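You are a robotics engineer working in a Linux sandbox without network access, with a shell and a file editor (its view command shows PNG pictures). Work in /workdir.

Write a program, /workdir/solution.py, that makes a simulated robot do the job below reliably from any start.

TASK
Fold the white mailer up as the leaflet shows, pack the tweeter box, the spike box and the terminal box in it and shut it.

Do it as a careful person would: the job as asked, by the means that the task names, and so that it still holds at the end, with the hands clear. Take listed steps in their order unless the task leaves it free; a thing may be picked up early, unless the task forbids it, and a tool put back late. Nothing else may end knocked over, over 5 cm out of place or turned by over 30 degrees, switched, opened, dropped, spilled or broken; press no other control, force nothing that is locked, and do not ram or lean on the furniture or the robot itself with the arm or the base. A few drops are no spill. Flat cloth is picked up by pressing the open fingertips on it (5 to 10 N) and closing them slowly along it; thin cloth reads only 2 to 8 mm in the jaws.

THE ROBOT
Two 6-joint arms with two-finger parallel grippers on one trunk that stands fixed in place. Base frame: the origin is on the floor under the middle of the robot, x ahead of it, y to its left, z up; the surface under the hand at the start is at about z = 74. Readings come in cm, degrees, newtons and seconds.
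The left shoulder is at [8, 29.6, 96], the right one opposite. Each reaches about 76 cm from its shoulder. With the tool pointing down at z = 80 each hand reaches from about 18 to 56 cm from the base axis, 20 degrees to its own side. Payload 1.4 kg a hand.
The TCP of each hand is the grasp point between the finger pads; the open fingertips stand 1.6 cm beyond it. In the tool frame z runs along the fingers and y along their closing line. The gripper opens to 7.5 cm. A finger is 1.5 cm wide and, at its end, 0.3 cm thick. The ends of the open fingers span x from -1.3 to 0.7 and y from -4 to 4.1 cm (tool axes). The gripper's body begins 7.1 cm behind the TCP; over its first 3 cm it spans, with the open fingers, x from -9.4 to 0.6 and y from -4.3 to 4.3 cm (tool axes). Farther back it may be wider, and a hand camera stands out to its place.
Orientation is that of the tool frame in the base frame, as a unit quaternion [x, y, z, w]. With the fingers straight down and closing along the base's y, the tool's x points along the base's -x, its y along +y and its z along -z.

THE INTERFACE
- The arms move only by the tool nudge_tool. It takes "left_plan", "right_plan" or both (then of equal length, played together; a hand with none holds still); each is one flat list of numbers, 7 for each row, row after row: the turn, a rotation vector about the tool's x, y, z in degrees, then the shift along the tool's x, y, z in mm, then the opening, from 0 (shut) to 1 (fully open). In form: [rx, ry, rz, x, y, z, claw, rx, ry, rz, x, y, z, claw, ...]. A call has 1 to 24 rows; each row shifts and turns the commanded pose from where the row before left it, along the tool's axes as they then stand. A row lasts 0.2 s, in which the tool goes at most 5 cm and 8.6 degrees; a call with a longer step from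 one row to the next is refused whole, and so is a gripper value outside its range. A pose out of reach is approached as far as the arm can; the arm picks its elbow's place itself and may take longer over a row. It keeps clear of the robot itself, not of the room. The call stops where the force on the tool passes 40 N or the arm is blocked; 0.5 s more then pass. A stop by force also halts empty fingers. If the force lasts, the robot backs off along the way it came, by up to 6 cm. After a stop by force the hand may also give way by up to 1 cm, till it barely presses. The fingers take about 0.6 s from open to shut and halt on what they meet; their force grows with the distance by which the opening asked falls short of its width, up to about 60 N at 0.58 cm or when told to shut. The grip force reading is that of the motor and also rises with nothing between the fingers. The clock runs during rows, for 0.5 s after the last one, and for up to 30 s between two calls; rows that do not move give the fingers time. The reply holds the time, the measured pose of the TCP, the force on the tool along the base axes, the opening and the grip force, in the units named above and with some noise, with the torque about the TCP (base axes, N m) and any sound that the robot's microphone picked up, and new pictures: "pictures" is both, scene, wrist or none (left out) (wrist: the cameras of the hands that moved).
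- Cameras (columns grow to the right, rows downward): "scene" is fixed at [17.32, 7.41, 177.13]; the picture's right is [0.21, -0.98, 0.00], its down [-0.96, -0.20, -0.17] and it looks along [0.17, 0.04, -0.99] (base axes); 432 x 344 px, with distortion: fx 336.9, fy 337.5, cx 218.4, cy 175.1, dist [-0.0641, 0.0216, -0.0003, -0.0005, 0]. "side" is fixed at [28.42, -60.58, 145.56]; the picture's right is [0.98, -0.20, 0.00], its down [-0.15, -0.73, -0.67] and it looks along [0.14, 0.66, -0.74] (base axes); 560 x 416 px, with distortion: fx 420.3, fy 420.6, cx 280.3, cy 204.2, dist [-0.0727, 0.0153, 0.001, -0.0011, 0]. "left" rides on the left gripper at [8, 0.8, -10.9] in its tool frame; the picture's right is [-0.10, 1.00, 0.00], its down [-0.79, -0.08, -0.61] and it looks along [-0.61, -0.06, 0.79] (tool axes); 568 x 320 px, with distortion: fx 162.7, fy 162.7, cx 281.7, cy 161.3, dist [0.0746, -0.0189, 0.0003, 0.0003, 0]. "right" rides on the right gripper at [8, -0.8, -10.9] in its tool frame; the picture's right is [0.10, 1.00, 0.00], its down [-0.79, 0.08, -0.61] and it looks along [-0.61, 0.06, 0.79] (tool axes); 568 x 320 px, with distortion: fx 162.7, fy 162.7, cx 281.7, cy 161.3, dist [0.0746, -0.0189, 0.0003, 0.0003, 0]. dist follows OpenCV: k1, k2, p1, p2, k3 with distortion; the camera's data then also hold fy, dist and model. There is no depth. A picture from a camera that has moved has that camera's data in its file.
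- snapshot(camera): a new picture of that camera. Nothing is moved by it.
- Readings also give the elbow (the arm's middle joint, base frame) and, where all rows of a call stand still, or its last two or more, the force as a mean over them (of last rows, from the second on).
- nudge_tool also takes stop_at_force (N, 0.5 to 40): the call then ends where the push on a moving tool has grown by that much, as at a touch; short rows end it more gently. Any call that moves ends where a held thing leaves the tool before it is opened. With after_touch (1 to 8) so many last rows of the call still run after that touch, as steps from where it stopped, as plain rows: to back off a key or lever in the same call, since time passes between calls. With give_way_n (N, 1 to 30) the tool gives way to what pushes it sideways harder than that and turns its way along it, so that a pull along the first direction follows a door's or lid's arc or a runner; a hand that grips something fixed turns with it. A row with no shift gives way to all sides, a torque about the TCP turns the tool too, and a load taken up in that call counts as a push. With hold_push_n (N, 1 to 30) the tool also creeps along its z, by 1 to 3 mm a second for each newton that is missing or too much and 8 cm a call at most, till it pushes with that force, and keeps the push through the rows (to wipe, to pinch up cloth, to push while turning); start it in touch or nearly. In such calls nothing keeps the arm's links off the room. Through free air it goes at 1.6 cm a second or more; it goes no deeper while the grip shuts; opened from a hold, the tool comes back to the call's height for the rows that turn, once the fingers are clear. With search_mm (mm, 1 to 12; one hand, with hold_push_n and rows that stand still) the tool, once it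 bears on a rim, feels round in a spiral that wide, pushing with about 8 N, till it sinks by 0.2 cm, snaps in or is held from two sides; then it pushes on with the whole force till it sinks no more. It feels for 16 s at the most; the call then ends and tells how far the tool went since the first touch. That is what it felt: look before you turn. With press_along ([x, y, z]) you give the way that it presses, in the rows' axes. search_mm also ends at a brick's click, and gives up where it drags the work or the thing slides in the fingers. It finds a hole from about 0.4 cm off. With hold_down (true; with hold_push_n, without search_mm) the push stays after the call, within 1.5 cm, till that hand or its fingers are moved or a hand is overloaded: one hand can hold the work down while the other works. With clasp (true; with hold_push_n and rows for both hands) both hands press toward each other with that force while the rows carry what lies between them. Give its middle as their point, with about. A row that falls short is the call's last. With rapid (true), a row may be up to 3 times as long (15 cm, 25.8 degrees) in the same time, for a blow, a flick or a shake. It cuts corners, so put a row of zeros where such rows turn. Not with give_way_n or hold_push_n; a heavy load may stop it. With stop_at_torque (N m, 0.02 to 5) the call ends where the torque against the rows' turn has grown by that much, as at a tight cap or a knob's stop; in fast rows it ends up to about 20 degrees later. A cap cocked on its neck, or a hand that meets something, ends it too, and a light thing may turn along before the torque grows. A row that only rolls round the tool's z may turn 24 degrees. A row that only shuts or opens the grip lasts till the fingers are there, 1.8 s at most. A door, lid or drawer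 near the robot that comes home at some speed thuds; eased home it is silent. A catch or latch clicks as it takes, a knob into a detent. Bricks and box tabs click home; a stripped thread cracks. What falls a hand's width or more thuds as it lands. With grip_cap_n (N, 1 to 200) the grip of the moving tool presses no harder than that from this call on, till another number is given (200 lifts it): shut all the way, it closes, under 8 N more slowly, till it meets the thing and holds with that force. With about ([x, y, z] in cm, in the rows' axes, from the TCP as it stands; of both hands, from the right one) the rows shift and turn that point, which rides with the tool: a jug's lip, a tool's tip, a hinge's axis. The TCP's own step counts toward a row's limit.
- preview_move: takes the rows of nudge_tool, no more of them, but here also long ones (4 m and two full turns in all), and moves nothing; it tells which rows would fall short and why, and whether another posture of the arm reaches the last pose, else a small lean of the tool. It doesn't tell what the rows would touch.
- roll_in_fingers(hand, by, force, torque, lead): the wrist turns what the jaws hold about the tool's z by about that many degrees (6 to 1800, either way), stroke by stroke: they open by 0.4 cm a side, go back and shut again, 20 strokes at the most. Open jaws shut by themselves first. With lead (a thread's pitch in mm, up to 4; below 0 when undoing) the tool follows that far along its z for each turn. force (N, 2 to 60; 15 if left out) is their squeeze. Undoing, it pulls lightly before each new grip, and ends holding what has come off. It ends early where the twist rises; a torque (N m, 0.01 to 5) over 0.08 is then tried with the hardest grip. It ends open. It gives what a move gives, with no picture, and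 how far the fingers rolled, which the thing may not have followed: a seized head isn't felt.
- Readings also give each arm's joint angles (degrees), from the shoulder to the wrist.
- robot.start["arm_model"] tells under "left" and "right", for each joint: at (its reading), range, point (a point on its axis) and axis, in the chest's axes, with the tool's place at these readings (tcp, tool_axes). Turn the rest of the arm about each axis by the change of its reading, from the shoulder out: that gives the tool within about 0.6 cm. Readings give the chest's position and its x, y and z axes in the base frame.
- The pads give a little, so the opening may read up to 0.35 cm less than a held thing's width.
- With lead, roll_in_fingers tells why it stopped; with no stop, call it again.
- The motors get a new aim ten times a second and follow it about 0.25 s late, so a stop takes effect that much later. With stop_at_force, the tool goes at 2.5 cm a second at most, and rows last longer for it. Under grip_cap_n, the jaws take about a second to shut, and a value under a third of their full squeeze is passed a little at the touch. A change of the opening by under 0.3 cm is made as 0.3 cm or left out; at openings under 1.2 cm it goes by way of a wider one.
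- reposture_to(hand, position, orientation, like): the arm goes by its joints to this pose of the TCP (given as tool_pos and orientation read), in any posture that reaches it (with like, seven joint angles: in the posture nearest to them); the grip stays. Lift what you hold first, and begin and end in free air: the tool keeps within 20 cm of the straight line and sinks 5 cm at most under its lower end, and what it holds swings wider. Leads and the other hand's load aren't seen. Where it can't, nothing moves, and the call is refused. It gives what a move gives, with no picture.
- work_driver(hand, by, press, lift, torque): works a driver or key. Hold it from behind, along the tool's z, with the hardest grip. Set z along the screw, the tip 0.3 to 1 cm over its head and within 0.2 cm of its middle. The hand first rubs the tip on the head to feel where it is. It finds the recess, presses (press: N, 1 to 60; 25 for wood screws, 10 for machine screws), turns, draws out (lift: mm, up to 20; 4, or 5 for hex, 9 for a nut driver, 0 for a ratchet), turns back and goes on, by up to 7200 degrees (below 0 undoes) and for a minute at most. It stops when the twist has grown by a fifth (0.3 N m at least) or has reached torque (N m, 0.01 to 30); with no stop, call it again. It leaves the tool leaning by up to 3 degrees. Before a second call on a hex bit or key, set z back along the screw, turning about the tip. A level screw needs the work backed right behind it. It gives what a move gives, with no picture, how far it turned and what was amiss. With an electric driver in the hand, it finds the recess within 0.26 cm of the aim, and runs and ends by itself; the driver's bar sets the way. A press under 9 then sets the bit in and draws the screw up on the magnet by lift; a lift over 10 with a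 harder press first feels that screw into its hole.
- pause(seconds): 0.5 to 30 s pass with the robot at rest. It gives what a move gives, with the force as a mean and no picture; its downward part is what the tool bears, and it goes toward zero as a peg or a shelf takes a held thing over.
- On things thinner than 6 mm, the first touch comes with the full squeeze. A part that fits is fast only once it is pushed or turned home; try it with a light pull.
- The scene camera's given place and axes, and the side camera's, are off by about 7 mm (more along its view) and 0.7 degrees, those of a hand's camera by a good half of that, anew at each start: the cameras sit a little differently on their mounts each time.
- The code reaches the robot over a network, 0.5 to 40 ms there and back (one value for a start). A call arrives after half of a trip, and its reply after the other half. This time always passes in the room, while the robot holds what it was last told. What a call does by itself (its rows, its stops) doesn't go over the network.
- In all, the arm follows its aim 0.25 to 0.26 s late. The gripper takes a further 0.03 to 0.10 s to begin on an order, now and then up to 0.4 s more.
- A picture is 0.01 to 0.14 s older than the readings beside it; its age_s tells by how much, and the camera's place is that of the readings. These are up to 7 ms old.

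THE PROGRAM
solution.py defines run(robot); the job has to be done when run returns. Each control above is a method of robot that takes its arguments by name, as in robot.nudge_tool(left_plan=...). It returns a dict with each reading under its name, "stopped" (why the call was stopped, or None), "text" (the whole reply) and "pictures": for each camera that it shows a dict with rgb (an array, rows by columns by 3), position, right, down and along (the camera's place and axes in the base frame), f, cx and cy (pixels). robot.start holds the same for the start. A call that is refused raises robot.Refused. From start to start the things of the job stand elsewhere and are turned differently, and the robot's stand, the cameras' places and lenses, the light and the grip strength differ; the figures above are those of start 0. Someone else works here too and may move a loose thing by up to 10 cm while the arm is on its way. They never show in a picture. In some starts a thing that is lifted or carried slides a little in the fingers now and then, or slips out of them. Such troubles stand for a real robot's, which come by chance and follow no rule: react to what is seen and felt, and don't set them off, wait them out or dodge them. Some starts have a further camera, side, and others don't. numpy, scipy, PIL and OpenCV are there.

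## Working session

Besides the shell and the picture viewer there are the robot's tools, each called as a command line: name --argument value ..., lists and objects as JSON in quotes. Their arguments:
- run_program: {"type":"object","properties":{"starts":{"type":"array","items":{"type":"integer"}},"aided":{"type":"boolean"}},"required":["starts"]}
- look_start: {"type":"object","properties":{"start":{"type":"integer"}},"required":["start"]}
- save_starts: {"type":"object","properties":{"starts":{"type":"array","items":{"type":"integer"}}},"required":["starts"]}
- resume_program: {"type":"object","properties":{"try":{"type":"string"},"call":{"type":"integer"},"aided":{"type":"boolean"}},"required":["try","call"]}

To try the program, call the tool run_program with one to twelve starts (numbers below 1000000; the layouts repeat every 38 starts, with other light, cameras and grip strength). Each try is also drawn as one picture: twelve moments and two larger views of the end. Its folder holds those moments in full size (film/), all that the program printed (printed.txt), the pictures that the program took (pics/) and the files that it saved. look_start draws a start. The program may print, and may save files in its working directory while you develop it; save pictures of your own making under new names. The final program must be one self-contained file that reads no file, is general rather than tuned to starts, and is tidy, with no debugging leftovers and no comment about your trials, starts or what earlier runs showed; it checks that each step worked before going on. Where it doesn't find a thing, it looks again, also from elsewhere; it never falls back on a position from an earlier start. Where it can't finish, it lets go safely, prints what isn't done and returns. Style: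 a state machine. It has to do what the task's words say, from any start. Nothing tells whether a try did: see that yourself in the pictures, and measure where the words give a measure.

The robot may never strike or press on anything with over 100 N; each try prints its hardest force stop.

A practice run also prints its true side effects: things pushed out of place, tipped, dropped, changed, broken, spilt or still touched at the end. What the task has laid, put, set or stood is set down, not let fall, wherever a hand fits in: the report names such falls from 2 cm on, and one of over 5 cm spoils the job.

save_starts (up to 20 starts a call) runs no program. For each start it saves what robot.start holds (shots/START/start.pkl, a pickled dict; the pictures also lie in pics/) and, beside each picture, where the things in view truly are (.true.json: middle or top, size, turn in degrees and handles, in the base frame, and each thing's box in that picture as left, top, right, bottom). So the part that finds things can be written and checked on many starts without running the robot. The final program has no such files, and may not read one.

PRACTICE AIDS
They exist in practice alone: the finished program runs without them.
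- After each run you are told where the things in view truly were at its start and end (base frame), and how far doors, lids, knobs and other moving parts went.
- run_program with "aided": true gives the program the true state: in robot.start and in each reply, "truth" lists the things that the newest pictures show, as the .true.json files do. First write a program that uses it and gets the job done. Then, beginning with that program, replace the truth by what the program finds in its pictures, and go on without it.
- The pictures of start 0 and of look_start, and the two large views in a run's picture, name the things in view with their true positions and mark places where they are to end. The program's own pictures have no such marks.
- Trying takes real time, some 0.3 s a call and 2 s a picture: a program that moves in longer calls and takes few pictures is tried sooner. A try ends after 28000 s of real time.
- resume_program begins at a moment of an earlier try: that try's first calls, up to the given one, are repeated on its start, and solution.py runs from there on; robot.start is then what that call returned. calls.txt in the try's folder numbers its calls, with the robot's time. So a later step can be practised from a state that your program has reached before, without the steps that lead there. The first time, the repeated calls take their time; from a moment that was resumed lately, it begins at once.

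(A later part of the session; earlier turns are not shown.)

```bash
cd /workdir; ls; wc -l src/*.py exp/harness.py; cat dev.sh mk.sh o.sh
```

```text
__pycache__
dev.sh
exp
mk.sh
mock.py
mock2.py
mont.py
mx.sh
o.sh
off.py
pics
pr.sh
runs
shots
solution.py
src
start0
tl.py
tmp
   82 src/calib.py
   71 src/eyes.py
  256 src/fold.py
   65 src/goods.py
  260 src/job.py
  176 src/kin.py
  107 src/lid.py
   60 src/mailer.py
  141 src/outline.py
  209 src/pack.py
   92 src/plan.py
  231 src/rig.py
   54 src/table.py
  107 src/view.py
  112 exp/harness.py
 2023 total
#!/bin/bash
# dev.sh ['python settings']
cd /workdir; (cd src; cat kin.py calib.py mailer.py view.py outline.py $(ls track.py 2>/dev/null) rig.py eyes.py table.py goods.py fold.py lid.py plan.py pack.py job.py; cat ../exp/harness.py; echo "$1") > solution.py; python3 -m py_compile solution.py; python3 -m pyflakes solution.py 2>/dev/null | head
#!/bin/bash
cd /workdir; cat "$@" > solution.py; python3 -m py_compile solution.py
#!/bin/bash
# o.sh [RUN]: out.txt of the newest (or given) run, all starts, compact
r=${1:-$(ls /workdir/runs | tail -1 | cut -c1-3)}
for d in /workdir/runs/$r*; do echo "== $(basename $d)"; python3 - $d/out.txt <<'P'
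import sys,re
t=open(sys.argv[1]).read()
t=re.sub(r' out of reach,\s*: row [\d, ]+\(row \d+: ',' OOR ',t); t=re.sub(r'the arm |cm and |\.0 degrees\)?|degrees\)?','',t)
print(re.sub(r' +',' ',t.replace('\n',' ')).replace(' #','\n#') if len(sys.argv)>2 else re.sub(r' +',' ',t.replace('\n',' ')))
P
done
```

```bash
cd /workdir; cat src/lid.py; cat src/job.py
```

```text
def lid_frames(lid, tuck=0.0):
    return panel_frames({"back": 90, "lid": lid, "tuck": tuck})


def side_on(s, lean):
    """Fingers that reach in from side s along a flap's faces, in the axes of the flat blank."""
    return aimed(np.dot(cos_sin(lean), [-Y, -s * X]), s * X - Y)


def crease_tuck(rig, s, lid, top=110):
    """Takes the tuck by its faces and bends it over, pushing along the lid so that the lid itself keeps its place."""
    hand, upright = HAND_AT[s], -16

    def grip(lid_angle, tuck=0.0, back=0.0):
        return lid_frames(lid_angle, tuck)["tuck"] @ tip_at([s * (4.5 + back), 26.5, CARD / 2], side_on(s, 68))

    def bent(lid_angle, tuck, down=9.0, ahead=-1.7):
        F, T = lid_frames(lid_angle)["lid"], grip(lid_angle, tuck)
        on_crease = apply(inverse(T), apply(F, [s * 4.5, 24.66, 0]))
        return shifted(rig.pushing(hand, T, F[:3, :3] @ [0, -down, ahead], on_crease), *lag)

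    rig.travel({hand: [grip(lid, back=16), grip(lid, back=8)]}, 5)
    rig.move({hand: grip(lid)}, step=2)
    rig.settle(hand, grip(lid), 2, 0.3)
    lag = rig.lag(hand)
    rig.move({hand: [0] * 2}, grip_cap_n=200)
    rig.move({hand: [bent(lid, 0, 8, 0)] + [bent(lid + (upright - lid) * a / 60, a) for a in range(10, 61, 10)]}, step=1.5)
    rig.move({hand: [bent(upright, a) for a in range(70, 101, 10)]}, step=1.5)
    _, y, z = apply(rig.pose(hand) @ inverse(grip(0)), [0, 5.9, 18.9])
    yielded = np.clip(math.degrees(math.atan2(5.9 - y, z - 7.47)) - upright, -5, 15)
    rig.move({hand: bent(upright, top + yielded)}, step=1.5)
    rig.move({hand: [bent(upright, 90, 8, -1), bent(upright, 75, 6, -0.5), bent(upright, 63, 0, 0)]}, step=1.5)
    rig.move({hand: [3, 3, shifted(rig.aim(hand), x=s * 10)]}, step=2)
    rest(rig, hand, by_way_of=[shifted(rig.aim(hand), x=s * 8, y=-3)])


def onto_the_goods(s):
    """A way for the hand of side s under the tuck and down on the middle box."""
    def leant(lean, x, y, z):
        return standing([s * (1.2 + x), y, 2.1 + z], turn(Y, s * 8) @ aimed(leaning(Y, lean), -Y))

    return [leant(30, 16, -3.8, 7.9), leant(30, 0, -3.8, 6.7), leant(35, 0, -1.6, 3.4), leant(39.5, 0, 0.5, 0)]


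def fold_wing(rig, s, lid):
    """While the other hand holds the packed tray down, sweeps a wing round and pinches it against the lid."""
    hand, holder = HAND_AT[s], HAND_AT[-s]
    F, R = lid_frames(lid + 9)["lid"], side_on(s, 78)

    def key(out, front, back, push=0.0):
        opening = max(0, front - back)
        T = F @ tip_at([s * (9.22 + out), 18.8, CARD / 2 + front - opening / 2], R)
        return rig.pushing(hand, T, F[:3, :3] @ unit([-s * front, 0, out]) * push), opening

    *way, held = onto_the_goods(-s)
    rig.travel({holder: way}, 0)
    hold(rig, holder, held, -15 * Z)
    before = key(3.6, -4, 0)[0]
    rig.travel({hand: [shifted(before, x=s * 9, y=-8), shifted(before, x=s * 7)]}, 0)
    rig.move({hand: before}, step=2)
    rig.move({hand: [key(3.6, 0, 0, 1), key(3.3, 2.2, -1, 2), key(2.4, 3.5, -2.5, 2), key(0.8, 3.9, -3, 2), key(-1, 3.5, -3, 2),
                     key(-2.3, 2.4, -2, 2), key(-3.1, 1, -1, 1), key(-3.4, 0.1, -0.5), key(-3.4, 0.1, -0.5)]}, step=1.2, grip_cap_n=200)
    rig.call("pause", seconds=1)
    rig.move({hand: [key(-3, 1.2, -1.5), key(-2, 2.6, -2), key(1, 3, -2.5), key(9, 3, -2.5)]}, step=1.5)
    rig.move({holder: [rig.pose(holder)] + [shifted(T, z=0.6) for T in way[::-1]]}, step=2.5)
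    rest(rig, *HANDS)


def astride(s, lid, tuck, on_tuck, on_lid=None, tilt=None, opening=None):
    """Pose and opening with one fingertip on the tuck and the other on the lid, so far from their crease, or level with it."""
    F = lid_frames(lid, tuck)
    front = apply(F["tuck"], [s * 1.5, 24.66 + on_tuck, 0])
    back = None if on_lid is None else apply(F["lid"], [s * 1.5, 24.66 - on_lid, 0])
    if tilt is not None:
        across = np.array([0, *cos_sin(tilt)]) * opening
        front, back = (front, front + across) if back is None else (back - across, back)
    line = back - front
    return tip_at((front + back) / 2, turn(line, s * 15) @ aimed(np.cross(line, X), s * X), (0.3, 0)), np.linalg.norm(line)


def shut_lid(rig, s, lid, tuck):
    """Brings the lid down between two fingers that keep the tuck bent in, steers the tuck behind the front wall and presses."""
    hand, lag = HAND_AT[s], np.zeros(3)

    def follow(*keys, exactly=False):
        way = [astride(s, *key) for key in keys]
        rig.move({hand: [(shifted(T, *lag), opening) for T, opening in way]}, step=1.2)
        if exactly:
            rig.settle(hand, way[-1][0], 2, 0.25)
            lag[:] = rig.aim(hand)[:3, 3] - way[-1][0][:3, 3]

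    first = (lid, tuck, 5, None, 5, JAWS)
    above = astride(s, *first)[0]
    rig.travel({hand: [shifted(above, x=s * 14, y=-2, z=3), shifted(above, z=2.5)]}, JAWS)
    rig.settle(hand, shifted(above, z=2), 1, 0.3)
    follow(first, (lid + 6, (tuck + 103) / 2, 5, None, -2, JAWS), (lid + 9, 103, 5, None, -8, JAWS),
           (5, 105, 4.8, 2.3), (18, 105, 4.8, 3.6), (32, 105, 4.8, 5), (46, 106, 4.8, 6), exactly=True)
    follow((55, 107, 4.5, 6), (65, 103, 3.5, 6), exactly=True)
    follow((67, 100, 4, 6, 2, 6.6), (71, 100, 4, 6, -10, JAWS))
    follow((80, 90, 4, 5.7, -12, JAWS))
    home = shifted(astride(s, 90, 90, 4, 5.5, -12, JAWS)[0], *lag)
    rig.move({hand: [home, rig.pushing(hand, home, -12 * Z)]}, step=1.2)
    rig.call("pause", seconds=2)
    lift_off(rig, hand, 10)
    rest(rig, hand, by_way_of=[shifted(rig.aim(hand), x=s * 14, z=2)])


WALLS = {-1: "front", 1: "back"}
TRAY = grid(np.arange(-9, 9.1, 0.5), np.arange(-5.5, 5.6, 0.5), CARD)
LOOKOUTS = [ASIDE, gazing(40, 36, 98, 0, 0, 0), gazing(33, 20, 103, 20, 20, 0), gazing(26, 48, 95, -120, 20, 60)]


class GiveUp(Exception):
    """The job cannot be finished."""


class Job:
    """A state machine: after each step the cameras look again, and what they show decides the next state."""
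    TRIES = 6

    def __init__(self, robot):
        self.rig = Rig(robot)
        self.eyes = Eyes(self.rig)
        self.plan, self.pose, self.views = None, None, []
        self.folds = dict.fromkeys(PANELS, 0.0)
        self.loose = {}
        self.boxes, self.packed, self.held = {}, {}, None
        self.felt, self.locked = Counter(), set()
        self.tries = Counter()

    def run(self):
        while state := self.next_state():
            name, *arguments = state
            key = (name, *(a for a in arguments if isinstance(a, (str, int))))
            self.tries[key] += 1
            if self.tries[key] > self.TRIES:
                raise GiveUp(f"{name.replace('_', ' ')} failed again and again")
            self.enter(name, arguments)

    def enter(self, name, arguments):
        try:
            getattr(self, name)(*arguments)
        except (Trouble, self.rig.robot.Refused) as trouble:
            print(f"{name.replace('_', ' ')}: {trouble}")
            self.recover()
        if self.plan:
            self.look()

    def next_state(self):
        folds = self.folds
        if not self.plan:
            return ("survey",)
        if min(folds["front"], folds["back"]) < 72 and not self.locked:
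            if max(folds["front"], folds["back"]) < 60 and not self.lies_at(self.plan.across, 2.5, 6):
                return self.clearing("turning") or ("turn_blank",)
            return self.clearing("walls") or (("raise_front",) if folds["front"] < 10 else ("raise_back",) if self.tuck_height() < 1.6
                                              else ("stand_back",) if folds["back"] < 72 else ("stand_front",))
        if not self.locked and not self.lies_at(self.plan.facing, 1.8, 4):
            return self.clearing("sliding") or ("slide",)
        for side in (s for s in HANDS[::-1] if s not in self.locked):
            if min(folds[f"{side} {wall} ear"] for wall in WALLS.values()) < 65:
                return self.clearing("sides") or ("turn_ears", side)
        for side in (s for s in HANDS[::-1] if s not in self.locked):
            return self.clearing("sides") or ("roll_side", side)
        for name in (n for n in GOODS if n not in self.packed):
            return ("seek", name) if name not in self.boxes else self.clearing("packing") or ("pack", name)
        if folds["lid"] > 84:
            return None
        if folds["tuck"] < 45:
            return ("bend_tuck",)
        for side in HANDS:
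            if folds[f"{side} wing"] < 85:
                return ("turn_wing", side)
        return ("shut",)

    # What is known of the table

    def lies_at(self, goal, distance, angle):
        return (np.array(gap(self.pose, goal)) < (distance, angle)).all()

    def tuck_height(self):
        return apply(panel_frames(self.folds)["tuck"], [0, 31.3, 0])[2]

    def bench(self):
        return Bench(self.rig, self.plan.table, placed(self.pose, self.folds), self.boxes)

    def clearing(self, stage):
        bench, (now, later) = self.bench(), self.plan.needs(stage, self.pose)
        for name in self.boxes:
            move = self.tries["park", name] + self.tries["draw", name] < 6 and bench.clearing(name, now, later, stage == "packing")
            if move:
                return move[0], name, move[1:]
        return None

    def look(self):
        self.views = self.eyes.look(*self.eyes.fixed, *HANDS)
        self.follow_mailer()
        self.rig.work, self.loose = self.pose, {}
        self.follow_boxes(self.views)

    def follow_mailer(self):
        self.pose, self.folds = track_mailer(self.views, self.pose, self.folds, self.loose)

    def follow_boxes(self, views):
        bench, table = self.bench(), self.plan.table
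        for name in GOODS:
            found = name not in self.packed and find_box(views, bench.frames, name, CELLS, (table.inside > 0) & (table.room > 0))
            if np.ndim(found):
                self.boxes[name] = bench.laid(name, found)

    def sight_box(self, hand, name):
        """From above a box, looks until it lies still; gives its pose, turned as near as may be to the known one."""
        known, last = self.boxes[name], None
        for _ in range(5):
            around = known[:3, 3] + grid(np.arange(-12, 12.1, 0.75), np.arange(-12, 12.1, 0.75), 0)
            found = find_box(self.eyes.look(hand), placed(self.pose, self.folds), name, around)
            if found is None:
                del self.boxes[name]
                raise Trouble(f"the {name} is not where it was")
            found = min((found @ frame(turn(Z, a)) for a in like_turns(name)), key=lambda pose: gap(pose, known)[1])
            if last is not None and gap(found, last)[0] < 0.35:
                self.boxes[name] = found
                if gap(found, known)[0] < 2 and gap(found, known)[1] < 12:
                    return found
                break
            last = found
        raise Trouble(f"the {name} has moved")

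    def recover(self):
        """Sets down what is held, lets go, and takes both hands up and out of the way."""
        rig = self.rig
        rig.work = np.eye(4)
        try:
            if self.held and holds(rig, *self.held[:2]):
                hand, name, T = self.held
                rig.travel({hand: [shifted(rig.pose(hand), z=3), shifted(T, z=10), shifted(T, z=3)]})
                set_down(rig, hand, name, T, JAWS)
            self.held = None
            for hand in sorted(HANDS, key=lambda hand: -rig.tip(hand)[2]):
                here, opening = rig.pose(hand), rig.arms[hand].opening
                if here[2, 3] < REST[2, 3] - 3:
                    loose = [opening + 3 * (opening > 0.3)] * 3
                    rig.move({hand: [here, *loose, shifted(here, z=min(12, REST[2, 3] - here[2, 3]))]}, step=2, grip_cap_n=200)
            rest(rig, *HANDS)
        except (Trouble, rig.robot.Refused) as trouble:
            print(f"letting go: {trouble}")

    # The states

    def survey(self):
        rig, eyes = self.rig, self.eyes
        rig.travel({hand: mirrored(ASIDE, hand) for hand in HANDS}, 0)
        fixed, close = eyes.look(*eyes.fixed), []
        blank = search_blank(fixed, (15, 65), (-30, 35), np.arange(0, 360, 4))
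        blank = fit_mailer(fixed[:1], blank, {}, {}, (8, 4, 3))[0]
        for T in CALIBRATION_POSES:
            rig.travel({hand: mirrored(T, hand) for hand in HANDS})
            close += eyes.look(*HANDS)
        rest(rig, *HANDS)
        self.pose = eyes.calibrate(close, fixed, blank)
        self.plan = Plan(Table(fixed + close, self.pose))
        self.follow_boxes(fixed + close)

    def seek(self, name):
        for T in LOOKOUTS:
            self.rig.travel({hand: inverse(self.rig.work) @ mirrored(T, hand) for hand in HANDS})
            self.follow_boxes(self.eyes.look(*self.eyes.fixed, *HANDS))
            if name in self.boxes:
                break
        rest(self.rig, *HANDS)

    def pick_up(self, hand, name, grip):
        self.rig.work = np.eye(4)
        self.rig.travel({hand: way_down(self.rig, hand, self.boxes[name] @ grip)}, JAWS)
        T = self.sight_box(hand, name) @ grip
        self.held = hand, name, T
        return take(self.rig, hand, name, T)

    def park(self, name, move):
        hand, grip, put = move
        put = shifted(put, z=self.pick_up(hand, name, grip))
        self.rig.travel({hand: self.bench().carrying(hand, self.held[2], put)})
        set_down(self.rig, hand, name, put, JAWS)
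        self.held, self.boxes[name] = None, put @ inverse(grip)
        lift_off(self.rig, hand, 6)
        rest(self.rig, hand)

    def draw(self, name, move):
        self.rig.work = np.eye(4)
        hand, way = move
        slide_fingers(self.rig, {hand: (way, [0 * Z] * len(way))})

    def turn_blank(self):
        self.rig.work, poses = np.eye(4), self.plan.drags(self.pose)
        ways = squeezing(self.bench(), poses)
        self.loose, self.pose = {"pose": 6}, poses[len(ways["left"][0]) - 2]
        slide_fingers(self.rig, ways)

    def raise_front(self):
        self.loose = {"front": 20}
        self.felt["front"] = pry_front(self.rig)

    def raise_back(self):
        self.loose = {"back": 10, "lid": 5}
        self.felt["back"] = pry_back(self.rig)

    def stand_back(self):
        self.loose = {"back": 84, "lid": -19}
        fold_back(self.rig, self.felt["back"], self.folds["back"] > 45)

    def stand_front(self):
        self.loose = {"front": 85}
        fold_front(self.rig, self.felt["front"])

    def slide(self):
        self.loose, self.pose = {"pose": 6}, self.plan.facing
        slide_by_front_wall(self.rig, self.folds["front"], self.pose)

    def turn_ears(self, side):
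        hold_for_side(self.rig, SIDES[side])
        for e, wall in WALLS.items():
            if self.folds[f"{side} {wall} ear"] < 65:
                self.loose[f"{side} {wall} ear"] = 85
                fold_ear(self.rig, SIDES[side], e)
        rest(self.rig, side)
        leave_the_tray(self.rig, SIDES[side])

    def roll_side(self, side):
        rig, s = self.rig, SIDES[side]
        hold_for_side(rig, s)
        if self.folds[f"{side} inner"] < 12:
            self.loose = {f"{side} inner": 25}
            self.felt[side] = pry_side(rig, s)
            rest(rig, side)
            self.look()
        if self.folds[f"{side} inner"] >= 12:
            self.loose = {f"{side} {part}": 90 for part in ("outer", "top", "inner")}
            roll_side(rig, s, self.felt[side])
            if lock_side(rig, s, self.felt[side]):
                self.locked.add(side)
            rest(rig, side)
        leave_the_tray(rig, s)

    def pack(self, name):
        rig, choice = self.rig, self.bench().packing_grip(name, self.boxes[name])
        if not choice:
            raise Trouble(f"no hand can take the {name}")
        hand, grip = choice
        high, lean = self.pick_up(hand, name, grip), math.degrees(math.acos(-grip[2, 2]))
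        rig.travel({hand: self.bench().carrying(hand, self.held[2], self.pose @ shifted(beside_the_tray(SIDES[hand], lean), z=-3))})
        rig.work = self.pose
        put_in_the_tray(rig, hand, name, lean, high)
        self.held, self.packed[name] = None, self.boxes.pop(name)

    def bend_tuck(self):
        self.loose = {"tuck": 57, "lid": -19}
        crease_tuck(self.rig, 1, self.folds["lid"])

    def turn_wing(self, side):
        self.loose = {f"{side} wing": 95, "lid": -14}
        fold_wing(self.rig, SIDES[side], self.folds["lid"])

    def shut(self):
        self.loose = {"lid": 90, "tuck": 88}
        shut_lid(self.rig, 1, self.folds["lid"], self.folds["tuck"])
```

```bash
cd /workdir; cat src/rig.py src/fold.py
```

```text
JAWS = 7.5
TIP = 1.6


class Trouble(Exception):
    """A step that did not work."""


def tip_at(point, R, corner=(0.0, 0.0)):
    """Tool pose that puts a point of the fingers' end (x, y in the tool) at a place."""
    return frame(R, np.asarray(point, float) - R @ [corner[0], corner[1], TIP])


def standing(point, R):
    """Tool pose in which the shut fingers stand on a level surface at a place."""
    return tip_at(point, R, (0.6 if R[2, 0] < -0.02 else -0.8 if R[2, 0] > 0.02 else 0.0,
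                             -0.3 * np.clip(R[2, 1] / 0.02, -1, 1)))


def shifted(T, x=0.0, y=0.0, z=0.0):
    return frame(T[:3, :3], T[:3, 3] + [x, y, z])


def leaning(toward, degrees):
    """Direction of fingers that point down and, by so many degrees, toward a level direction."""
    return unit(toward) * math.sin(math.radians(degrees)) - Z * math.cos(math.radians(degrees))


def row_from(A, B, claw):
    D = inverse(A) @ B
    return [float(v) for v in (*np.degrees(rotvec(D[:3, :3])), *(10 * D[:3, 3]), claw)]


class Arm:
    FRICTION = np.array([0.22, 0.55, 0.33, 0.25, 0.3, 0.25])

    def __init__(self, name, start, chest):
        self.name = name
        self.kin = Kinematics(start["arm_model"][name], chest)
        self.errors = ArmErrors(self.kin)
        self.note(start)
        self.start_anew(False)
        self.claw = min(1.0, self.opening / JAWS)

    def start_anew(self, lost):
        """Takes the reading for the commanded pose; a lost arm knows that pose only roughly."""
        self.aim, self.command, self.lead, self.lost = self.reading, self.reading, np.zeros(6), lost

    def leading(self, T):
        """The command for a next aim, with each joint led by what its friction holds it back; and that lead."""
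        q = self.kin.solve(T)[0]
        lead = np.clip(self.lead + 3 * (q - self.kin.solve(self.aim)[0]), -self.FRICTION, self.FRICTION)
        return self.kin.forward(q + lead) @ inverse(self.kin.forward(q)) @ T, lead

    def note(self, reply):
        if self.name + "_tool_pos" in reply:
            self.reading = frame(Rot.from_quat(reply[self.name + "_orientation"]).as_matrix(), reply[self.name + "_tool_pos"])
            self.force = np.array(reply[self.name + "_force"], float)
            self.opening, self.joints = reply[self.name + "_opening"], reply[self.name + "_joint angles"]

    def margin(self, T):
        return self.kin.solve(T)[1]

    def body_clearance(self, T):
        """How far hand and wrist keep from the robot's plate and from the arm's own foot."""
        centres, radii = (a[:self.kin.HAND + 6] for a in self.kin.spheres(T))
        foot = self.kin.points[0]
        plate = np.maximum(centres[:, 0] - foot[0] - 10.0, centres[:, 2] - foot[2] + 5.0)
        return (np.minimum(plate, np.linalg.norm((centres - foot)[:, :2], axis=1) - 7.0) - radii).min()

    def outward(self, point):
        """The level direction from the arm's foot to a place."""
        return unit((np.asarray(point, float) - self.kin.points[0]) * [1, 1, 0])


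class Rig:
    """Moves the arms. Poses are true ones, given in the frame `self.work`; a number in a way sets the opening (cm)."""
    ROWS = 24

    def __init__(self, robot):
        self.robot = robot
        chest = frame(np.array(robot.start["chest axes"], float).T, robot.start["chest position"])
        self.arms = {hand: Arm(hand, robot.start, chest) for hand in HANDS}
        self.work = np.eye(4)

    def call(self, control, **arguments):
        reply = getattr(self.robot, control)(**arguments)
        for arm in self.arms.values():
            arm.note(reply)
        return reply

    def pose(self, hand):
        arm = self.arms[hand]
        return inverse(self.work) @ arm.errors.true(arm.reading)

    def aim(self, hand):
        arm = self.arms[hand]
        return inverse(self.work) @ arm.errors.true(arm.aim)

    def tip(self, hand):
        return apply(self.pose(hand), [0, 0, TIP])

    def lag(self, hand):
        """How far the soft arm stays behind its aim."""
        return self.aim(hand)[:3, 3] - self.pose(hand)[:3, 3]

    def force(self, hand):
        return self.work[:3, :3].T @ self.arms[hand].force

    def as_read(self, hand, T):
        return self.arms[hand].errors.read(self.work @ T)

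    def pushing(self, hand, T, force, corner=(0.0, 0.0)):
        """The aim that makes the fingers' end, or another point of the tool, push with a force (N) at T."""
        T = self.work @ T
        aim = self.arms[hand].kin.loaded(T, self.work[:3, :3] @ force, apply(T, [*corner, TIP][:3]))
        return inverse(self.work) @ aim

    def arms_gap(self, left, right):
        (a, ra), (b, rb) = (self.arms[hand].kin.spheres(self.work @ T) for hand, T in zip(HANDS, (left, right)))
        return (np.linalg.norm(a[:, None] - b, axis=2) - ra[:, None] - rb).min()

    def rows(self, hand, way, step, swing):
        """Cuts a way into rows of aim and claw. A pair of pose and opening changes both together."""
        arm = self.arms[hand]
        T, claw, out = arm.aim, arm.claw, []
        for item in way if isinstance(way, list) else [way]:
            goal, opening = item if isinstance(item, tuple) else (item, None) if np.ndim(item) else (None, item)
            T1 = T if goal is None else arm.kin.eased(self.as_read(hand, goal))
            claw1 = claw if opening is None else min(1.0, max(0.0, opening / JAWS))
            distance, angle = gap(T, T1)
            n = max(1, math.ceil(distance / step), math.ceil(angle / swing))
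            late = goal is not None
            out += [(blend(T, T1, k / n), claw + (claw1 - claw) * (k - late) / n) for k in range(1, n + 1)]
            T, claw = T1, claw1
        return out if out[-1][1] == claw else out + [(T, claw)]

    def send(self, plans, options):
        """One call with as many of the rows as fit in; gives the reply and how many of them are done."""
        arms, numbers, owners = [self.arms[hand] for hand in plans], {hand: [] for hand in plans}, []
        for k, goals in enumerate(zip(*plans.values())):
            commands = [arm.leading(T) for arm, (T, _) in zip(arms, goals)]
            gaps = [gap(arm.command, C) for arm, (C, _) in zip(arms, commands)]
            n = max(max(1, math.ceil(distance / 4.95), math.ceil(angle / 8.55)) for distance, angle in gaps)
            if owners and len(owners) + n > self.ROWS:
                break
            owners += [k] * n
            for arm, (T, claw), (C, lead) in zip(arms, goals, commands):
                numbers[arm.name] += [x for i in range(n) for x in row_from(blend(arm.command, C, i / n), blend(arm.command, C, (i + 1) / n), claw)]
                arm.aim, arm.command, arm.lead, arm.claw = T, C, lead, claw
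        reply = self.call("nudge_tool", **{hand + "_plan": plan for hand, plan in numbers.items()}, **options)
        for hand, distance, angle in re.findall(r"(left|right) hand out of reach.*short by ([\d.]+) cm and ([\d.]+)", reply["text"]):
            self.arms[hand].lost = True
            if float(distance) > 0.8 or float(angle) > 4:
                self.arms[hand].start_anew(True)
        if not reply["stopped"]:
            return reply, owners[-1] + 1
        for arm in self.arms.values():
            arm.start_anew(True)
        row = re.search(r"stopped in row (\d+)", reply["text"])
        return reply, owners[int(row.group(1)) - 1 if row else -1]

    def play(self, plans, patience=4, **options):
        """Plays rows. Where card slides out from between the fingers, or after one jolt, the rest is taken up again."""
        count = max(len(plan) for plan in plans.values())
        plans = {hand: plan + plan[-1:] * (count - len(plan)) for hand, plan in plans.items()}
        resting = {hand: (arm.aim, arm.claw) for hand, arm in self.arms.items() if hand not in plans}
        while count:
            reply, done = self.send(plans, options)
            count -= done
            plans = {hand: plan[done:] for hand, plan in plans.items()}
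            if reply["stopped"]:
                patience -= 1 if "held thing left" in reply["stopped"] else 3
                if patience < 0:
                    raise Trouble(reply["stopped"].split(";")[0])
                plans.update({hand: [row] * count for hand, row in resting.items()})
        return reply

    def move(self, ways, step=3.0, swing=7.0, **options):
        return self.play({hand: self.rows(hand, way, step, swing) for hand, way in ways.items()}, **options)

    def swing_rows(self, hand, goals, opening):
        """Rows through free air that go evenly in the joints from pose to pose."""
        arm = self.arms[hand]
        T, fine = arm.aim, []
        for goal in goals:
            T1 = arm.kin.eased(self.as_read(hand, goal))
            q0, q1 = arm.kin.solve(T)[0], arm.kin.solve(T1)[0]
            rest0, rest1 = inverse(arm.kin.forward(q0)) @ T, inverse(arm.kin.forward(q1)) @ T1
            n = max(2, math.ceil(np.abs(q1 - q0).max() / 1.5))
            for k in range(1, n + 1):
                P = arm.kin.forward(q0 + (q1 - q0) * k / n) @ blend(rest0, rest1, k / n)
                P[2, 3] = max(P[2, 3], T[2, 3] + (T1[2, 3] - T[2, 3]) * k / n - 0.5)
                fine.append(P)
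            T = T1
        poses, last = [], arm.aim
        for P, following in zip(fine, fine[1:]):
            distance, angle = gap(last, following)
            if distance > 4.2 or angle > 7.6:
                poses.append(P)
                last = P
        claw = arm.claw if opening is None else min(1.0, opening / JAWS)
        return [(P, claw) for P in poses + [T]]

    def reachable(self, hand, goals):
        """Asks the robot whether the hand could travel by way of these poses."""
        poses = [T for T, _ in self.swing_rows(hand, goals, None)]
        poses = [self.arms[hand].command] + poses[::-math.ceil(len(poses) / self.ROWS)][::-1]
        plan = [number for A, B in zip(poses, poses[1:]) for number in row_from(A, B, 1.0)]
        return "fall short" not in self.call("preview_move", **{hand + "_plan": plan})["text"]

    def travel(self, goals, opening=None):
        """Takes the hands through free air by way of the given poses."""
        lost = [self.arms[hand] for hand in goals if self.arms[hand].lost]
        for arm in lost:
            arm.start_anew(True)
        self.play({hand: self.swing_rows(hand, way if isinstance(way, list) else [way], opening) for hand, way in goals.items()}, 0)
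        for arm in lost:
            with suppress(self.robot.Refused):
                arm.lost = bool(self.call("reposture_to", hand=arm.name, position=arm.command[:3, 3].tolist(), like=arm.joints,
                                          orientation=Rot.from_matrix(arm.command[:3, :3]).as_quat().tolist())["stopped"])

    def settle(self, hand, T, tries=2, within=0.1, axes=(1, 1, 1)):
        """Makes up for what the soft arm falls short of a place."""
        for _ in range(tries):
            miss = (T[:3, 3] - self.pose(hand)[:3, 3]) * axes
            if np.linalg.norm(miss) < within:
                break
            self.move({hand: shifted(self.aim(hand), *np.clip(miss, -2.5, 2.5))})


HAND_AT = {side_sign: hand for hand, side_sign in SIDES.items()}
PALM = (0.3, 0.0, -7.1)
REST = frame(aimed(leaning(X, 10), -X), [35, 29, 95])


def cos_sin(degrees):
    return math.cos(math.radians(degrees)), math.sin(math.radians(degrees))


def rest(rig, *hands, by_way_of=()):
    """Takes hands, shut, to where they are clear of the mailer and their cameras see it."""
    rig.travel({hand: [*by_way_of, inverse(rig.work) @ mirrored(REST, hand)] for hand in hands}, 0)


def lift_off(rig, hand, height):
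    here = rig.pose(hand)
    rig.move({hand: [here, shifted(here, z=height)]}, step=2)


def hold(rig, hand, T, force):
    """Sets shut fingers down at a pose and leaves them pushing there with a force."""
    rig.move({hand: shifted(T, z=0.8)}, step=1.5)
    rig.settle(hand, shifted(T, z=0.8), 1, 0.3)
    lag = rig.lag(hand)
    rig.move({hand: [shifted(T, *lag - 0.4 * Z), shifted(rig.pushing(hand, T, force), *lag)]}, step=0.6)


def hold_base(rig, hand, x, y, R, force, by_way_of=()):
    T = standing([x, y, CARD], R)
    rig.travel({hand: [*by_way_of, shifted(T, z=4)]}, 0)
    hold(rig, hand, T, force)


class Crease:
    """A fold line through a point, and the flap that turns up about it."""

    def __init__(self, x, y, out, length):
        self.point, self.out, self.length = np.array([x, y, CARD / 2]), out, length

    def along(self, angle):
        return np.dot(cos_sin(angle), [self.out, Z])

    def ahead(self, angle):
        return self.along(angle + 90)

    def at(self, angle, radius, off):
        return self.point + self.along(angle) * radius + self.ahead(angle) * off


def pry(rig, hand, crease, camera_side, press, lift, top, give, tilt=7.0, opening=JAWS):
    """Lifts a flat flap by pressing one fingertip against its cut edge; gives the height at which the table was felt."""
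    def turned(angle):
        return aimed(leaning(-crease.out, tilt - give * angle), camera_side)

    corner = (0, np.sign(turned(0)[:, 1] @ crease.out) * opening / 2)

    def at_edge(angle, beyond=0.0):
        return tip_at(crease.at(angle, crease.length + beyond, -0.1), turned(angle), corner)

    before = at_edge(0, 1.2)
    rig.travel({hand: [shifted(before, z=8), shifted(before, z=4)]}, opening)
    rig.move({hand: shifted(before, z=1)}, step=1.5)
    rig.settle(hand, shifted(before, z=1), 1, 0.2)
    lag = np.minimum(rig.lag(hand), [9, 9, 0])
    pressed = rig.pushing(hand, at_edge(0, -0.5), -crease.out * max(press, 7) - 2 * Z, corner)
    rig.move({hand: [shifted(before, *lag - 0.5 * Z), shifted(pressed, *lag)]}, step=0.5)
    off = np.clip(apply(rig.pose(hand), [*corner, TIP]) - crease.at(0, crease.length, -0.1), -0.8, 0.8)
    forces = {a: -crease.along(a) * press + crease.ahead(a) * (min(1.2, a - 2) + lift * min(1, a / 16)) for a in range(0, top + 1, 5)}
    rig.move({hand: [shifted(rig.pushing(hand, at_edge(a), force, corner), *off) for a, force in forces.items()]}, step=0.7)
    here = rig.pose(hand)
    rig.move({hand: [here, shifted(here, *crease.along(top) * 2.2)]}, step=1.2)
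    return off[2]


def pry_front(rig):
    """With the blank lying across and its lid to the left, raises the front wall enough for a finger."""
    hold_base(rig, "left", -3, 3.8, aimed(leaning(0.2 * X - Y, 38), -X), -27 * Z - 5 * Y)
    felt = pry(rig, "right", Crease(-3, -5.9, -Y, 7.25), -X, 13, 3.2, 40, 0.6)
    lift_off(rig, "left", 4)
    rest(rig, *HANDS)
    return felt


def hold_for_back(rig):
    hold_base(rig, "right", -3, -2.8, aimed(leaning(Y, 38), -X), -25 * Z + 4 * Y)


def pry_back(rig):
    """Raises back wall, lid and tuck together by the tuck's edge."""
    hold_for_back(rig)
    felt = pry(rig, "left", Crease(-3, 12.6, Y, 18.7), -X, 10, 1.1, 40, 0.7)
    lift_off(rig, "right", 4)
    rest(rig, *HANDS)
    return felt


def fold_back(rig, felt, raised):
    """Gets a finger under the lid, raises it, then breaks the back wall's crease far over so that it stays upright."""
    hand, crease = "left", Crease(-3, 5.9, Y, 7.3)

    def at(y, z, lean):
        return tip_at([-3, y, z + felt], aimed(leaning(-Y, lean), -X))

    def behind(angle, radius=5.5):
        return at(*crease.at(angle, radius, -0.3)[1:], np.interp(angle, [0, 30, 60, 90, 160], [50, 64, 66, 55, 30]))

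    hold_for_back(rig)
    if not raised:
        rig.travel({hand: [shifted(behind(2.5, 27), z=9), shifted(behind(2.5, 27.5), z=3)]}, 0)
        rig.move({hand: [behind(2.5, 27), behind(3, 23.5)]}, step=1.5)
        rig.move({hand: [behind(a, 22.5) for a in range(10, 111, 10)] + [behind(a, 21) for a in range(95, 49, -15)]}, step=3.5)
    else:
        rig.travel({hand: at(28, 9, 55)}, 0)
    rig.move({hand: [at(22, 8, 64), at(17, 4, 66)]}, step=3.5)
    rig.move({hand: [at(10.8, 2.7, 66), behind(45, 5.2), behind(58, 5.2)]}, step=1.5)
    rig.move({hand: [rig.pushing(hand, behind(a), crease.ahead(a) * np.interp(a, [60, 80, 130, 150, 160], [1.5, 3.5, 5, 18, 24]))
                     for a in range(70, 161, 10)]}, step=1.2)
    rig.call("pause", seconds=4)
    rig.move({hand: [behind(a) for a in range(150, 69, -20)] + [shifted(behind(70), y=7)]}, step=2)
    lift_off(rig, "right", 4)
    rest(rig, hand, by_way_of=[at(26, 9, 50)])
    rest(rig, "right")


ROUND_THE_LID = [standing([-14, 16, 23], aimed(leaning(X - Y, 35), -X)), standing([-14, 3, 23], aimed(leaning(X, 20), -X)),
                 standing([-5, 0.5, 14], aimed(leaning(X, 10), -X))]


def fold_front(rig, felt):
    """Breaks the front wall's crease far over, just past the fingers that hold the base."""
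    hand, crease = "right", Crease(4, -5.9, -Y, 7.25)

    def behind(angle, radius=5.3):
        return tip_at(crease.at(angle, radius, -0.3) + felt * Z, aimed(leaning(Y, np.interp(angle, [0, 90, 160], [52, 58, 50])), -X))

    hold_base(rig, "left", -5, 2.8, aimed(leaning(X, 10), -X), -25 * Z - 3 * Y, ROUND_THE_LID)
    rig.travel({hand: [shifted(behind(8, 9), y=-3, z=5), behind(8, 9)]}, 0)
    rig.settle(hand, behind(8, 9), 1)
    rig.move({hand: [behind(9, 5.6)] + [rig.pushing(hand, behind(a), crease.ahead(a) * np.interp(a, [130, 150, 160], [3.5, 16, 20]))
                                        for a in range(20, 161, 10)]}, step=1.2)
    rig.call("pause", seconds=3)
    rig.move({hand: [behind(a) for a in range(150, 69, -20)] + [shifted(behind(70), y=-5)]}, step=2)
    here = rig.pose("left")
    rig.move({"left": [here, shifted(here, y=-1.5, z=3), shifted(here, y=-2, z=10)]}, step=2.5)
    rest(rig, "left", by_way_of=ROUND_THE_LID[::-1])
    rest(rig, hand, by_way_of=[standing([2, -22, 12], aimed(leaning(Y, 30), -X))])


def slide_by_front_wall(rig, front, goal):
    """Takes the mailer by its standing front wall and slides it over the table to a pose."""
    hand, start = "left", rig.work
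    grip = tip_at(Crease(-5, -5.9, -Y, 7.25).at(front, 4.9, 0), aimed(leaning(X, 15), -X))
    way = ROUND_THE_LID[:2] if yaw_of(start) > -45 else []
    rig.travel({hand: [*way, shifted(grip, y=2, z=8), shifted(grip, z=4)]}, 4.5)
    rig.move({hand: grip}, step=1.5)
    rig.settle(hand, grip, 1, 0.2)
    rig.move({hand: 0}, grip_cap_n=200)
    held = rig.aim(hand)
    rig.move({hand: [inverse(start) @ blend(start, goal, (1 - cos_sin(a)[0]) / 2) @ held for a in range(9, 181, 9)]}, step=2.5, swing=8)
    rig.work = goal
    rig.move({hand: 4.5})
    lift_off(rig, hand, 7)
    rest(rig, hand, by_way_of=[shifted(rig.aim(hand), x=-12, y=-1, z=4)])


def over_the_tray(s):
    """A way for the hand opposite to side s to above the base."""
    return [standing([-s * 13, -3, 16], aimed(leaning(s * X, 10), -s * X - Y)),
            standing([-s * 5.5, 0, 11], aimed(leaning(s * X, 20), -s * X))]


def hold_for_side(rig, s):
    way = over_the_tray(s)
    hold_base(rig, HAND_AT[-s], -s * 5.5, -0.5, way[-1][:3, :3], -22 * Z + 3 * s * X, way)


def leave_the_tray(rig, s):
    lift_off(rig, HAND_AT[-s], 9)
    rest(rig, HAND_AT[-s], by_way_of=over_the_tray(s)[::-1])


def within_roll(rig, hand, T, limit=114):
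    """The pose rolled about the fingers' end by as much as the last joint asks."""
    def roll(pose):
        return rig.arms[hand].kin.solve(rig.as_read(hand, pose))[0][5]

    more = roll(T) - np.clip(roll(T), -limit, limit)
    return min((T @ hinge([0, 0, TIP], Z, k * more) for k in (1, -1)), key=lambda pose: abs(roll(pose))) if more else T


def fold_ear(rig, s, e):
    """Sweeps the ear on side s of the front (e = -1) or back wall (e = 1) inward and pinches it against that wall."""
    hand, pivot = HAND_AT[s], np.array([s * 9.99, e * 5.9, 2.5])

    def key(angle, outer=None, push=2.0):
        along, ahead = (np.dot(cos_sin(a), [s * X, -e * Y]) for a in (angle, angle + 90))
        point = pivot + along * np.interp(angle, [30, 75, 110, 150], [4.0, 3.6, 3.2, 3.0]) - 0.2 * ahead
        opening = max(0, (np.interp(angle, [110, 150], [7.6, 6.15]) if outer is None else outer) - e * point[1])
        R = aimed(leaning(-s * X, np.interp(angle, [60, 120], [42, 45])), Z)
        T = within_roll(rig, hand, tip_at(point + e * Y * opening / 2, R, (0.3, 0)))
        return rig.pushing(hand, T, ahead * push * np.interp(angle, [120, 150], [1, 0])), opening

    before = shifted(key(-50, push=0)[0], y=e * 2.5)
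    rig.travel({hand: shifted(before, x=s * 5.5, z=2.5)}, 0)
    rig.move({hand: before}, step=2)
    rig.move({hand: [key(a) for a in (*range(-50, 101, 15), 112, 124, 136, 148, 160, 160)]}, step=1.2, grip_cap_n=200)
    rig.call("pause", seconds=2)
    rig.move({hand: [key(a, 6.0, 0) for a in (145, 130, 115, 100, 85, 85)]}, step=1.2)
    T, opening = key(80, 7.2, 0)
    rig.move({hand: [(T, opening), shifted(T, x=s * 7, z=2)]}, step=2)


def pry_side(rig, s):
    return pry(rig, HAND_AT[s], Crease(s * 17.3, -2.5, s * X, 7.9), -Y, 8, 1.9, 55, 0.1, tilt=15, opening=4)


def roll_side(rig, s, felt):
    """Lifts a side wall with one finger, bends its inner part over the ears and pinches the two parts together."""
    hand = HAND_AT[s]

    def key(out, z, lean, opening, push_out=0.0, push_up=0.0):
        tilt = np.interp(lean, [0, 40], [38, 8])
        R = turn(X, tilt) @ aimed(leaning(-s * X, lean), -Y)
        inner = (0, -np.sign(R[0, 1]) * s * opening / 2)
        T = tip_at([s * out, np.interp(tilt, [8, 38], [-2.5, 1.4]), z + felt], R, inner)
        return rig.pushing(hand, T, np.array([s * push_out, 0, push_up]), inner), opening

    rig.travel({hand: [key(29, 8, 35, 0)[0], key(27.5, 4, 45, 0)[0]]}, 0)
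    rig.move({hand: [key(27, 0.9, 50, 0), key(25, 0.8, 52, 0), key(23, 1.0, 54, 0, -1.5), key(21, 3, 57, 0, -1, 0.5),
                     key(19.2, 5.9, 60, 0, -1, 0.5), key(16.6, 8.6, 60, 0, -1, 0.5)]}, step=1.5)
    rig.move({hand: [key(16, 9, 60, 7, -1, 0.5), key(13.1, 10.2, 59, 7, -1), key(11, 10.6, 55, 7, -1), key(9.3, 10.5, 50, 7, -1),
                     key(7.8, 10.1, 45, 6.6, -1, -1), key(6.8, 9.2, 40, 6, -1.5, -1.5)]}, step=1)
    rig.move({hand: [key(6.4, 7.4, 27, 5.4, -1, -2), key(7, 5.4, 14, 4.1, -0.5, -2), key(7.9, 4, 5, 2.9, 0, -2),
                     key(8.4, 3, 0, 2.3, 0, -2)]}, step=0.8)
    rig.move({hand: [0] * 4}, grip_cap_n=200)


def lock_side(rig, s, felt):
    """With the doubled wall between the fingers, presses its top down with the palm; tells whether the tabs clicked."""
    hand, R = HAND_AT[s], turn(X, 38) @ aimed(-Z, -Y)
    x = s * np.clip(s * rig.tip(hand)[0], 9.5, 10.5)

    def palm(z, force=0.0):
        return rig.pushing(hand, frame(R, [x, -2.6, z + felt] - R @ PALM), -Z * force, PALM)

    rig.move({hand: [1.6] * 2 + [palm(9.3), palm(8.2, 3)]}, step=1.2)
    rig.move({hand: [1.02] * 3})
    for force in range(8, 36, 5):
        clicked = "click" in rig.move({hand: palm(8.0, force)}, step=0.8)["text"]
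        if clicked or rig.force(hand)[2] > 31:
            break
    clicked |= "click" in rig.move({hand: [1.5] * 5 + [palm(9.5), 4.5, shifted(palm(9.5), z=7.5)]}, step=2)["text"]
    rig.travel({hand: shifted(rig.aim(hand), x=s * 10, y=-2, z=2)})
    return clicked
```

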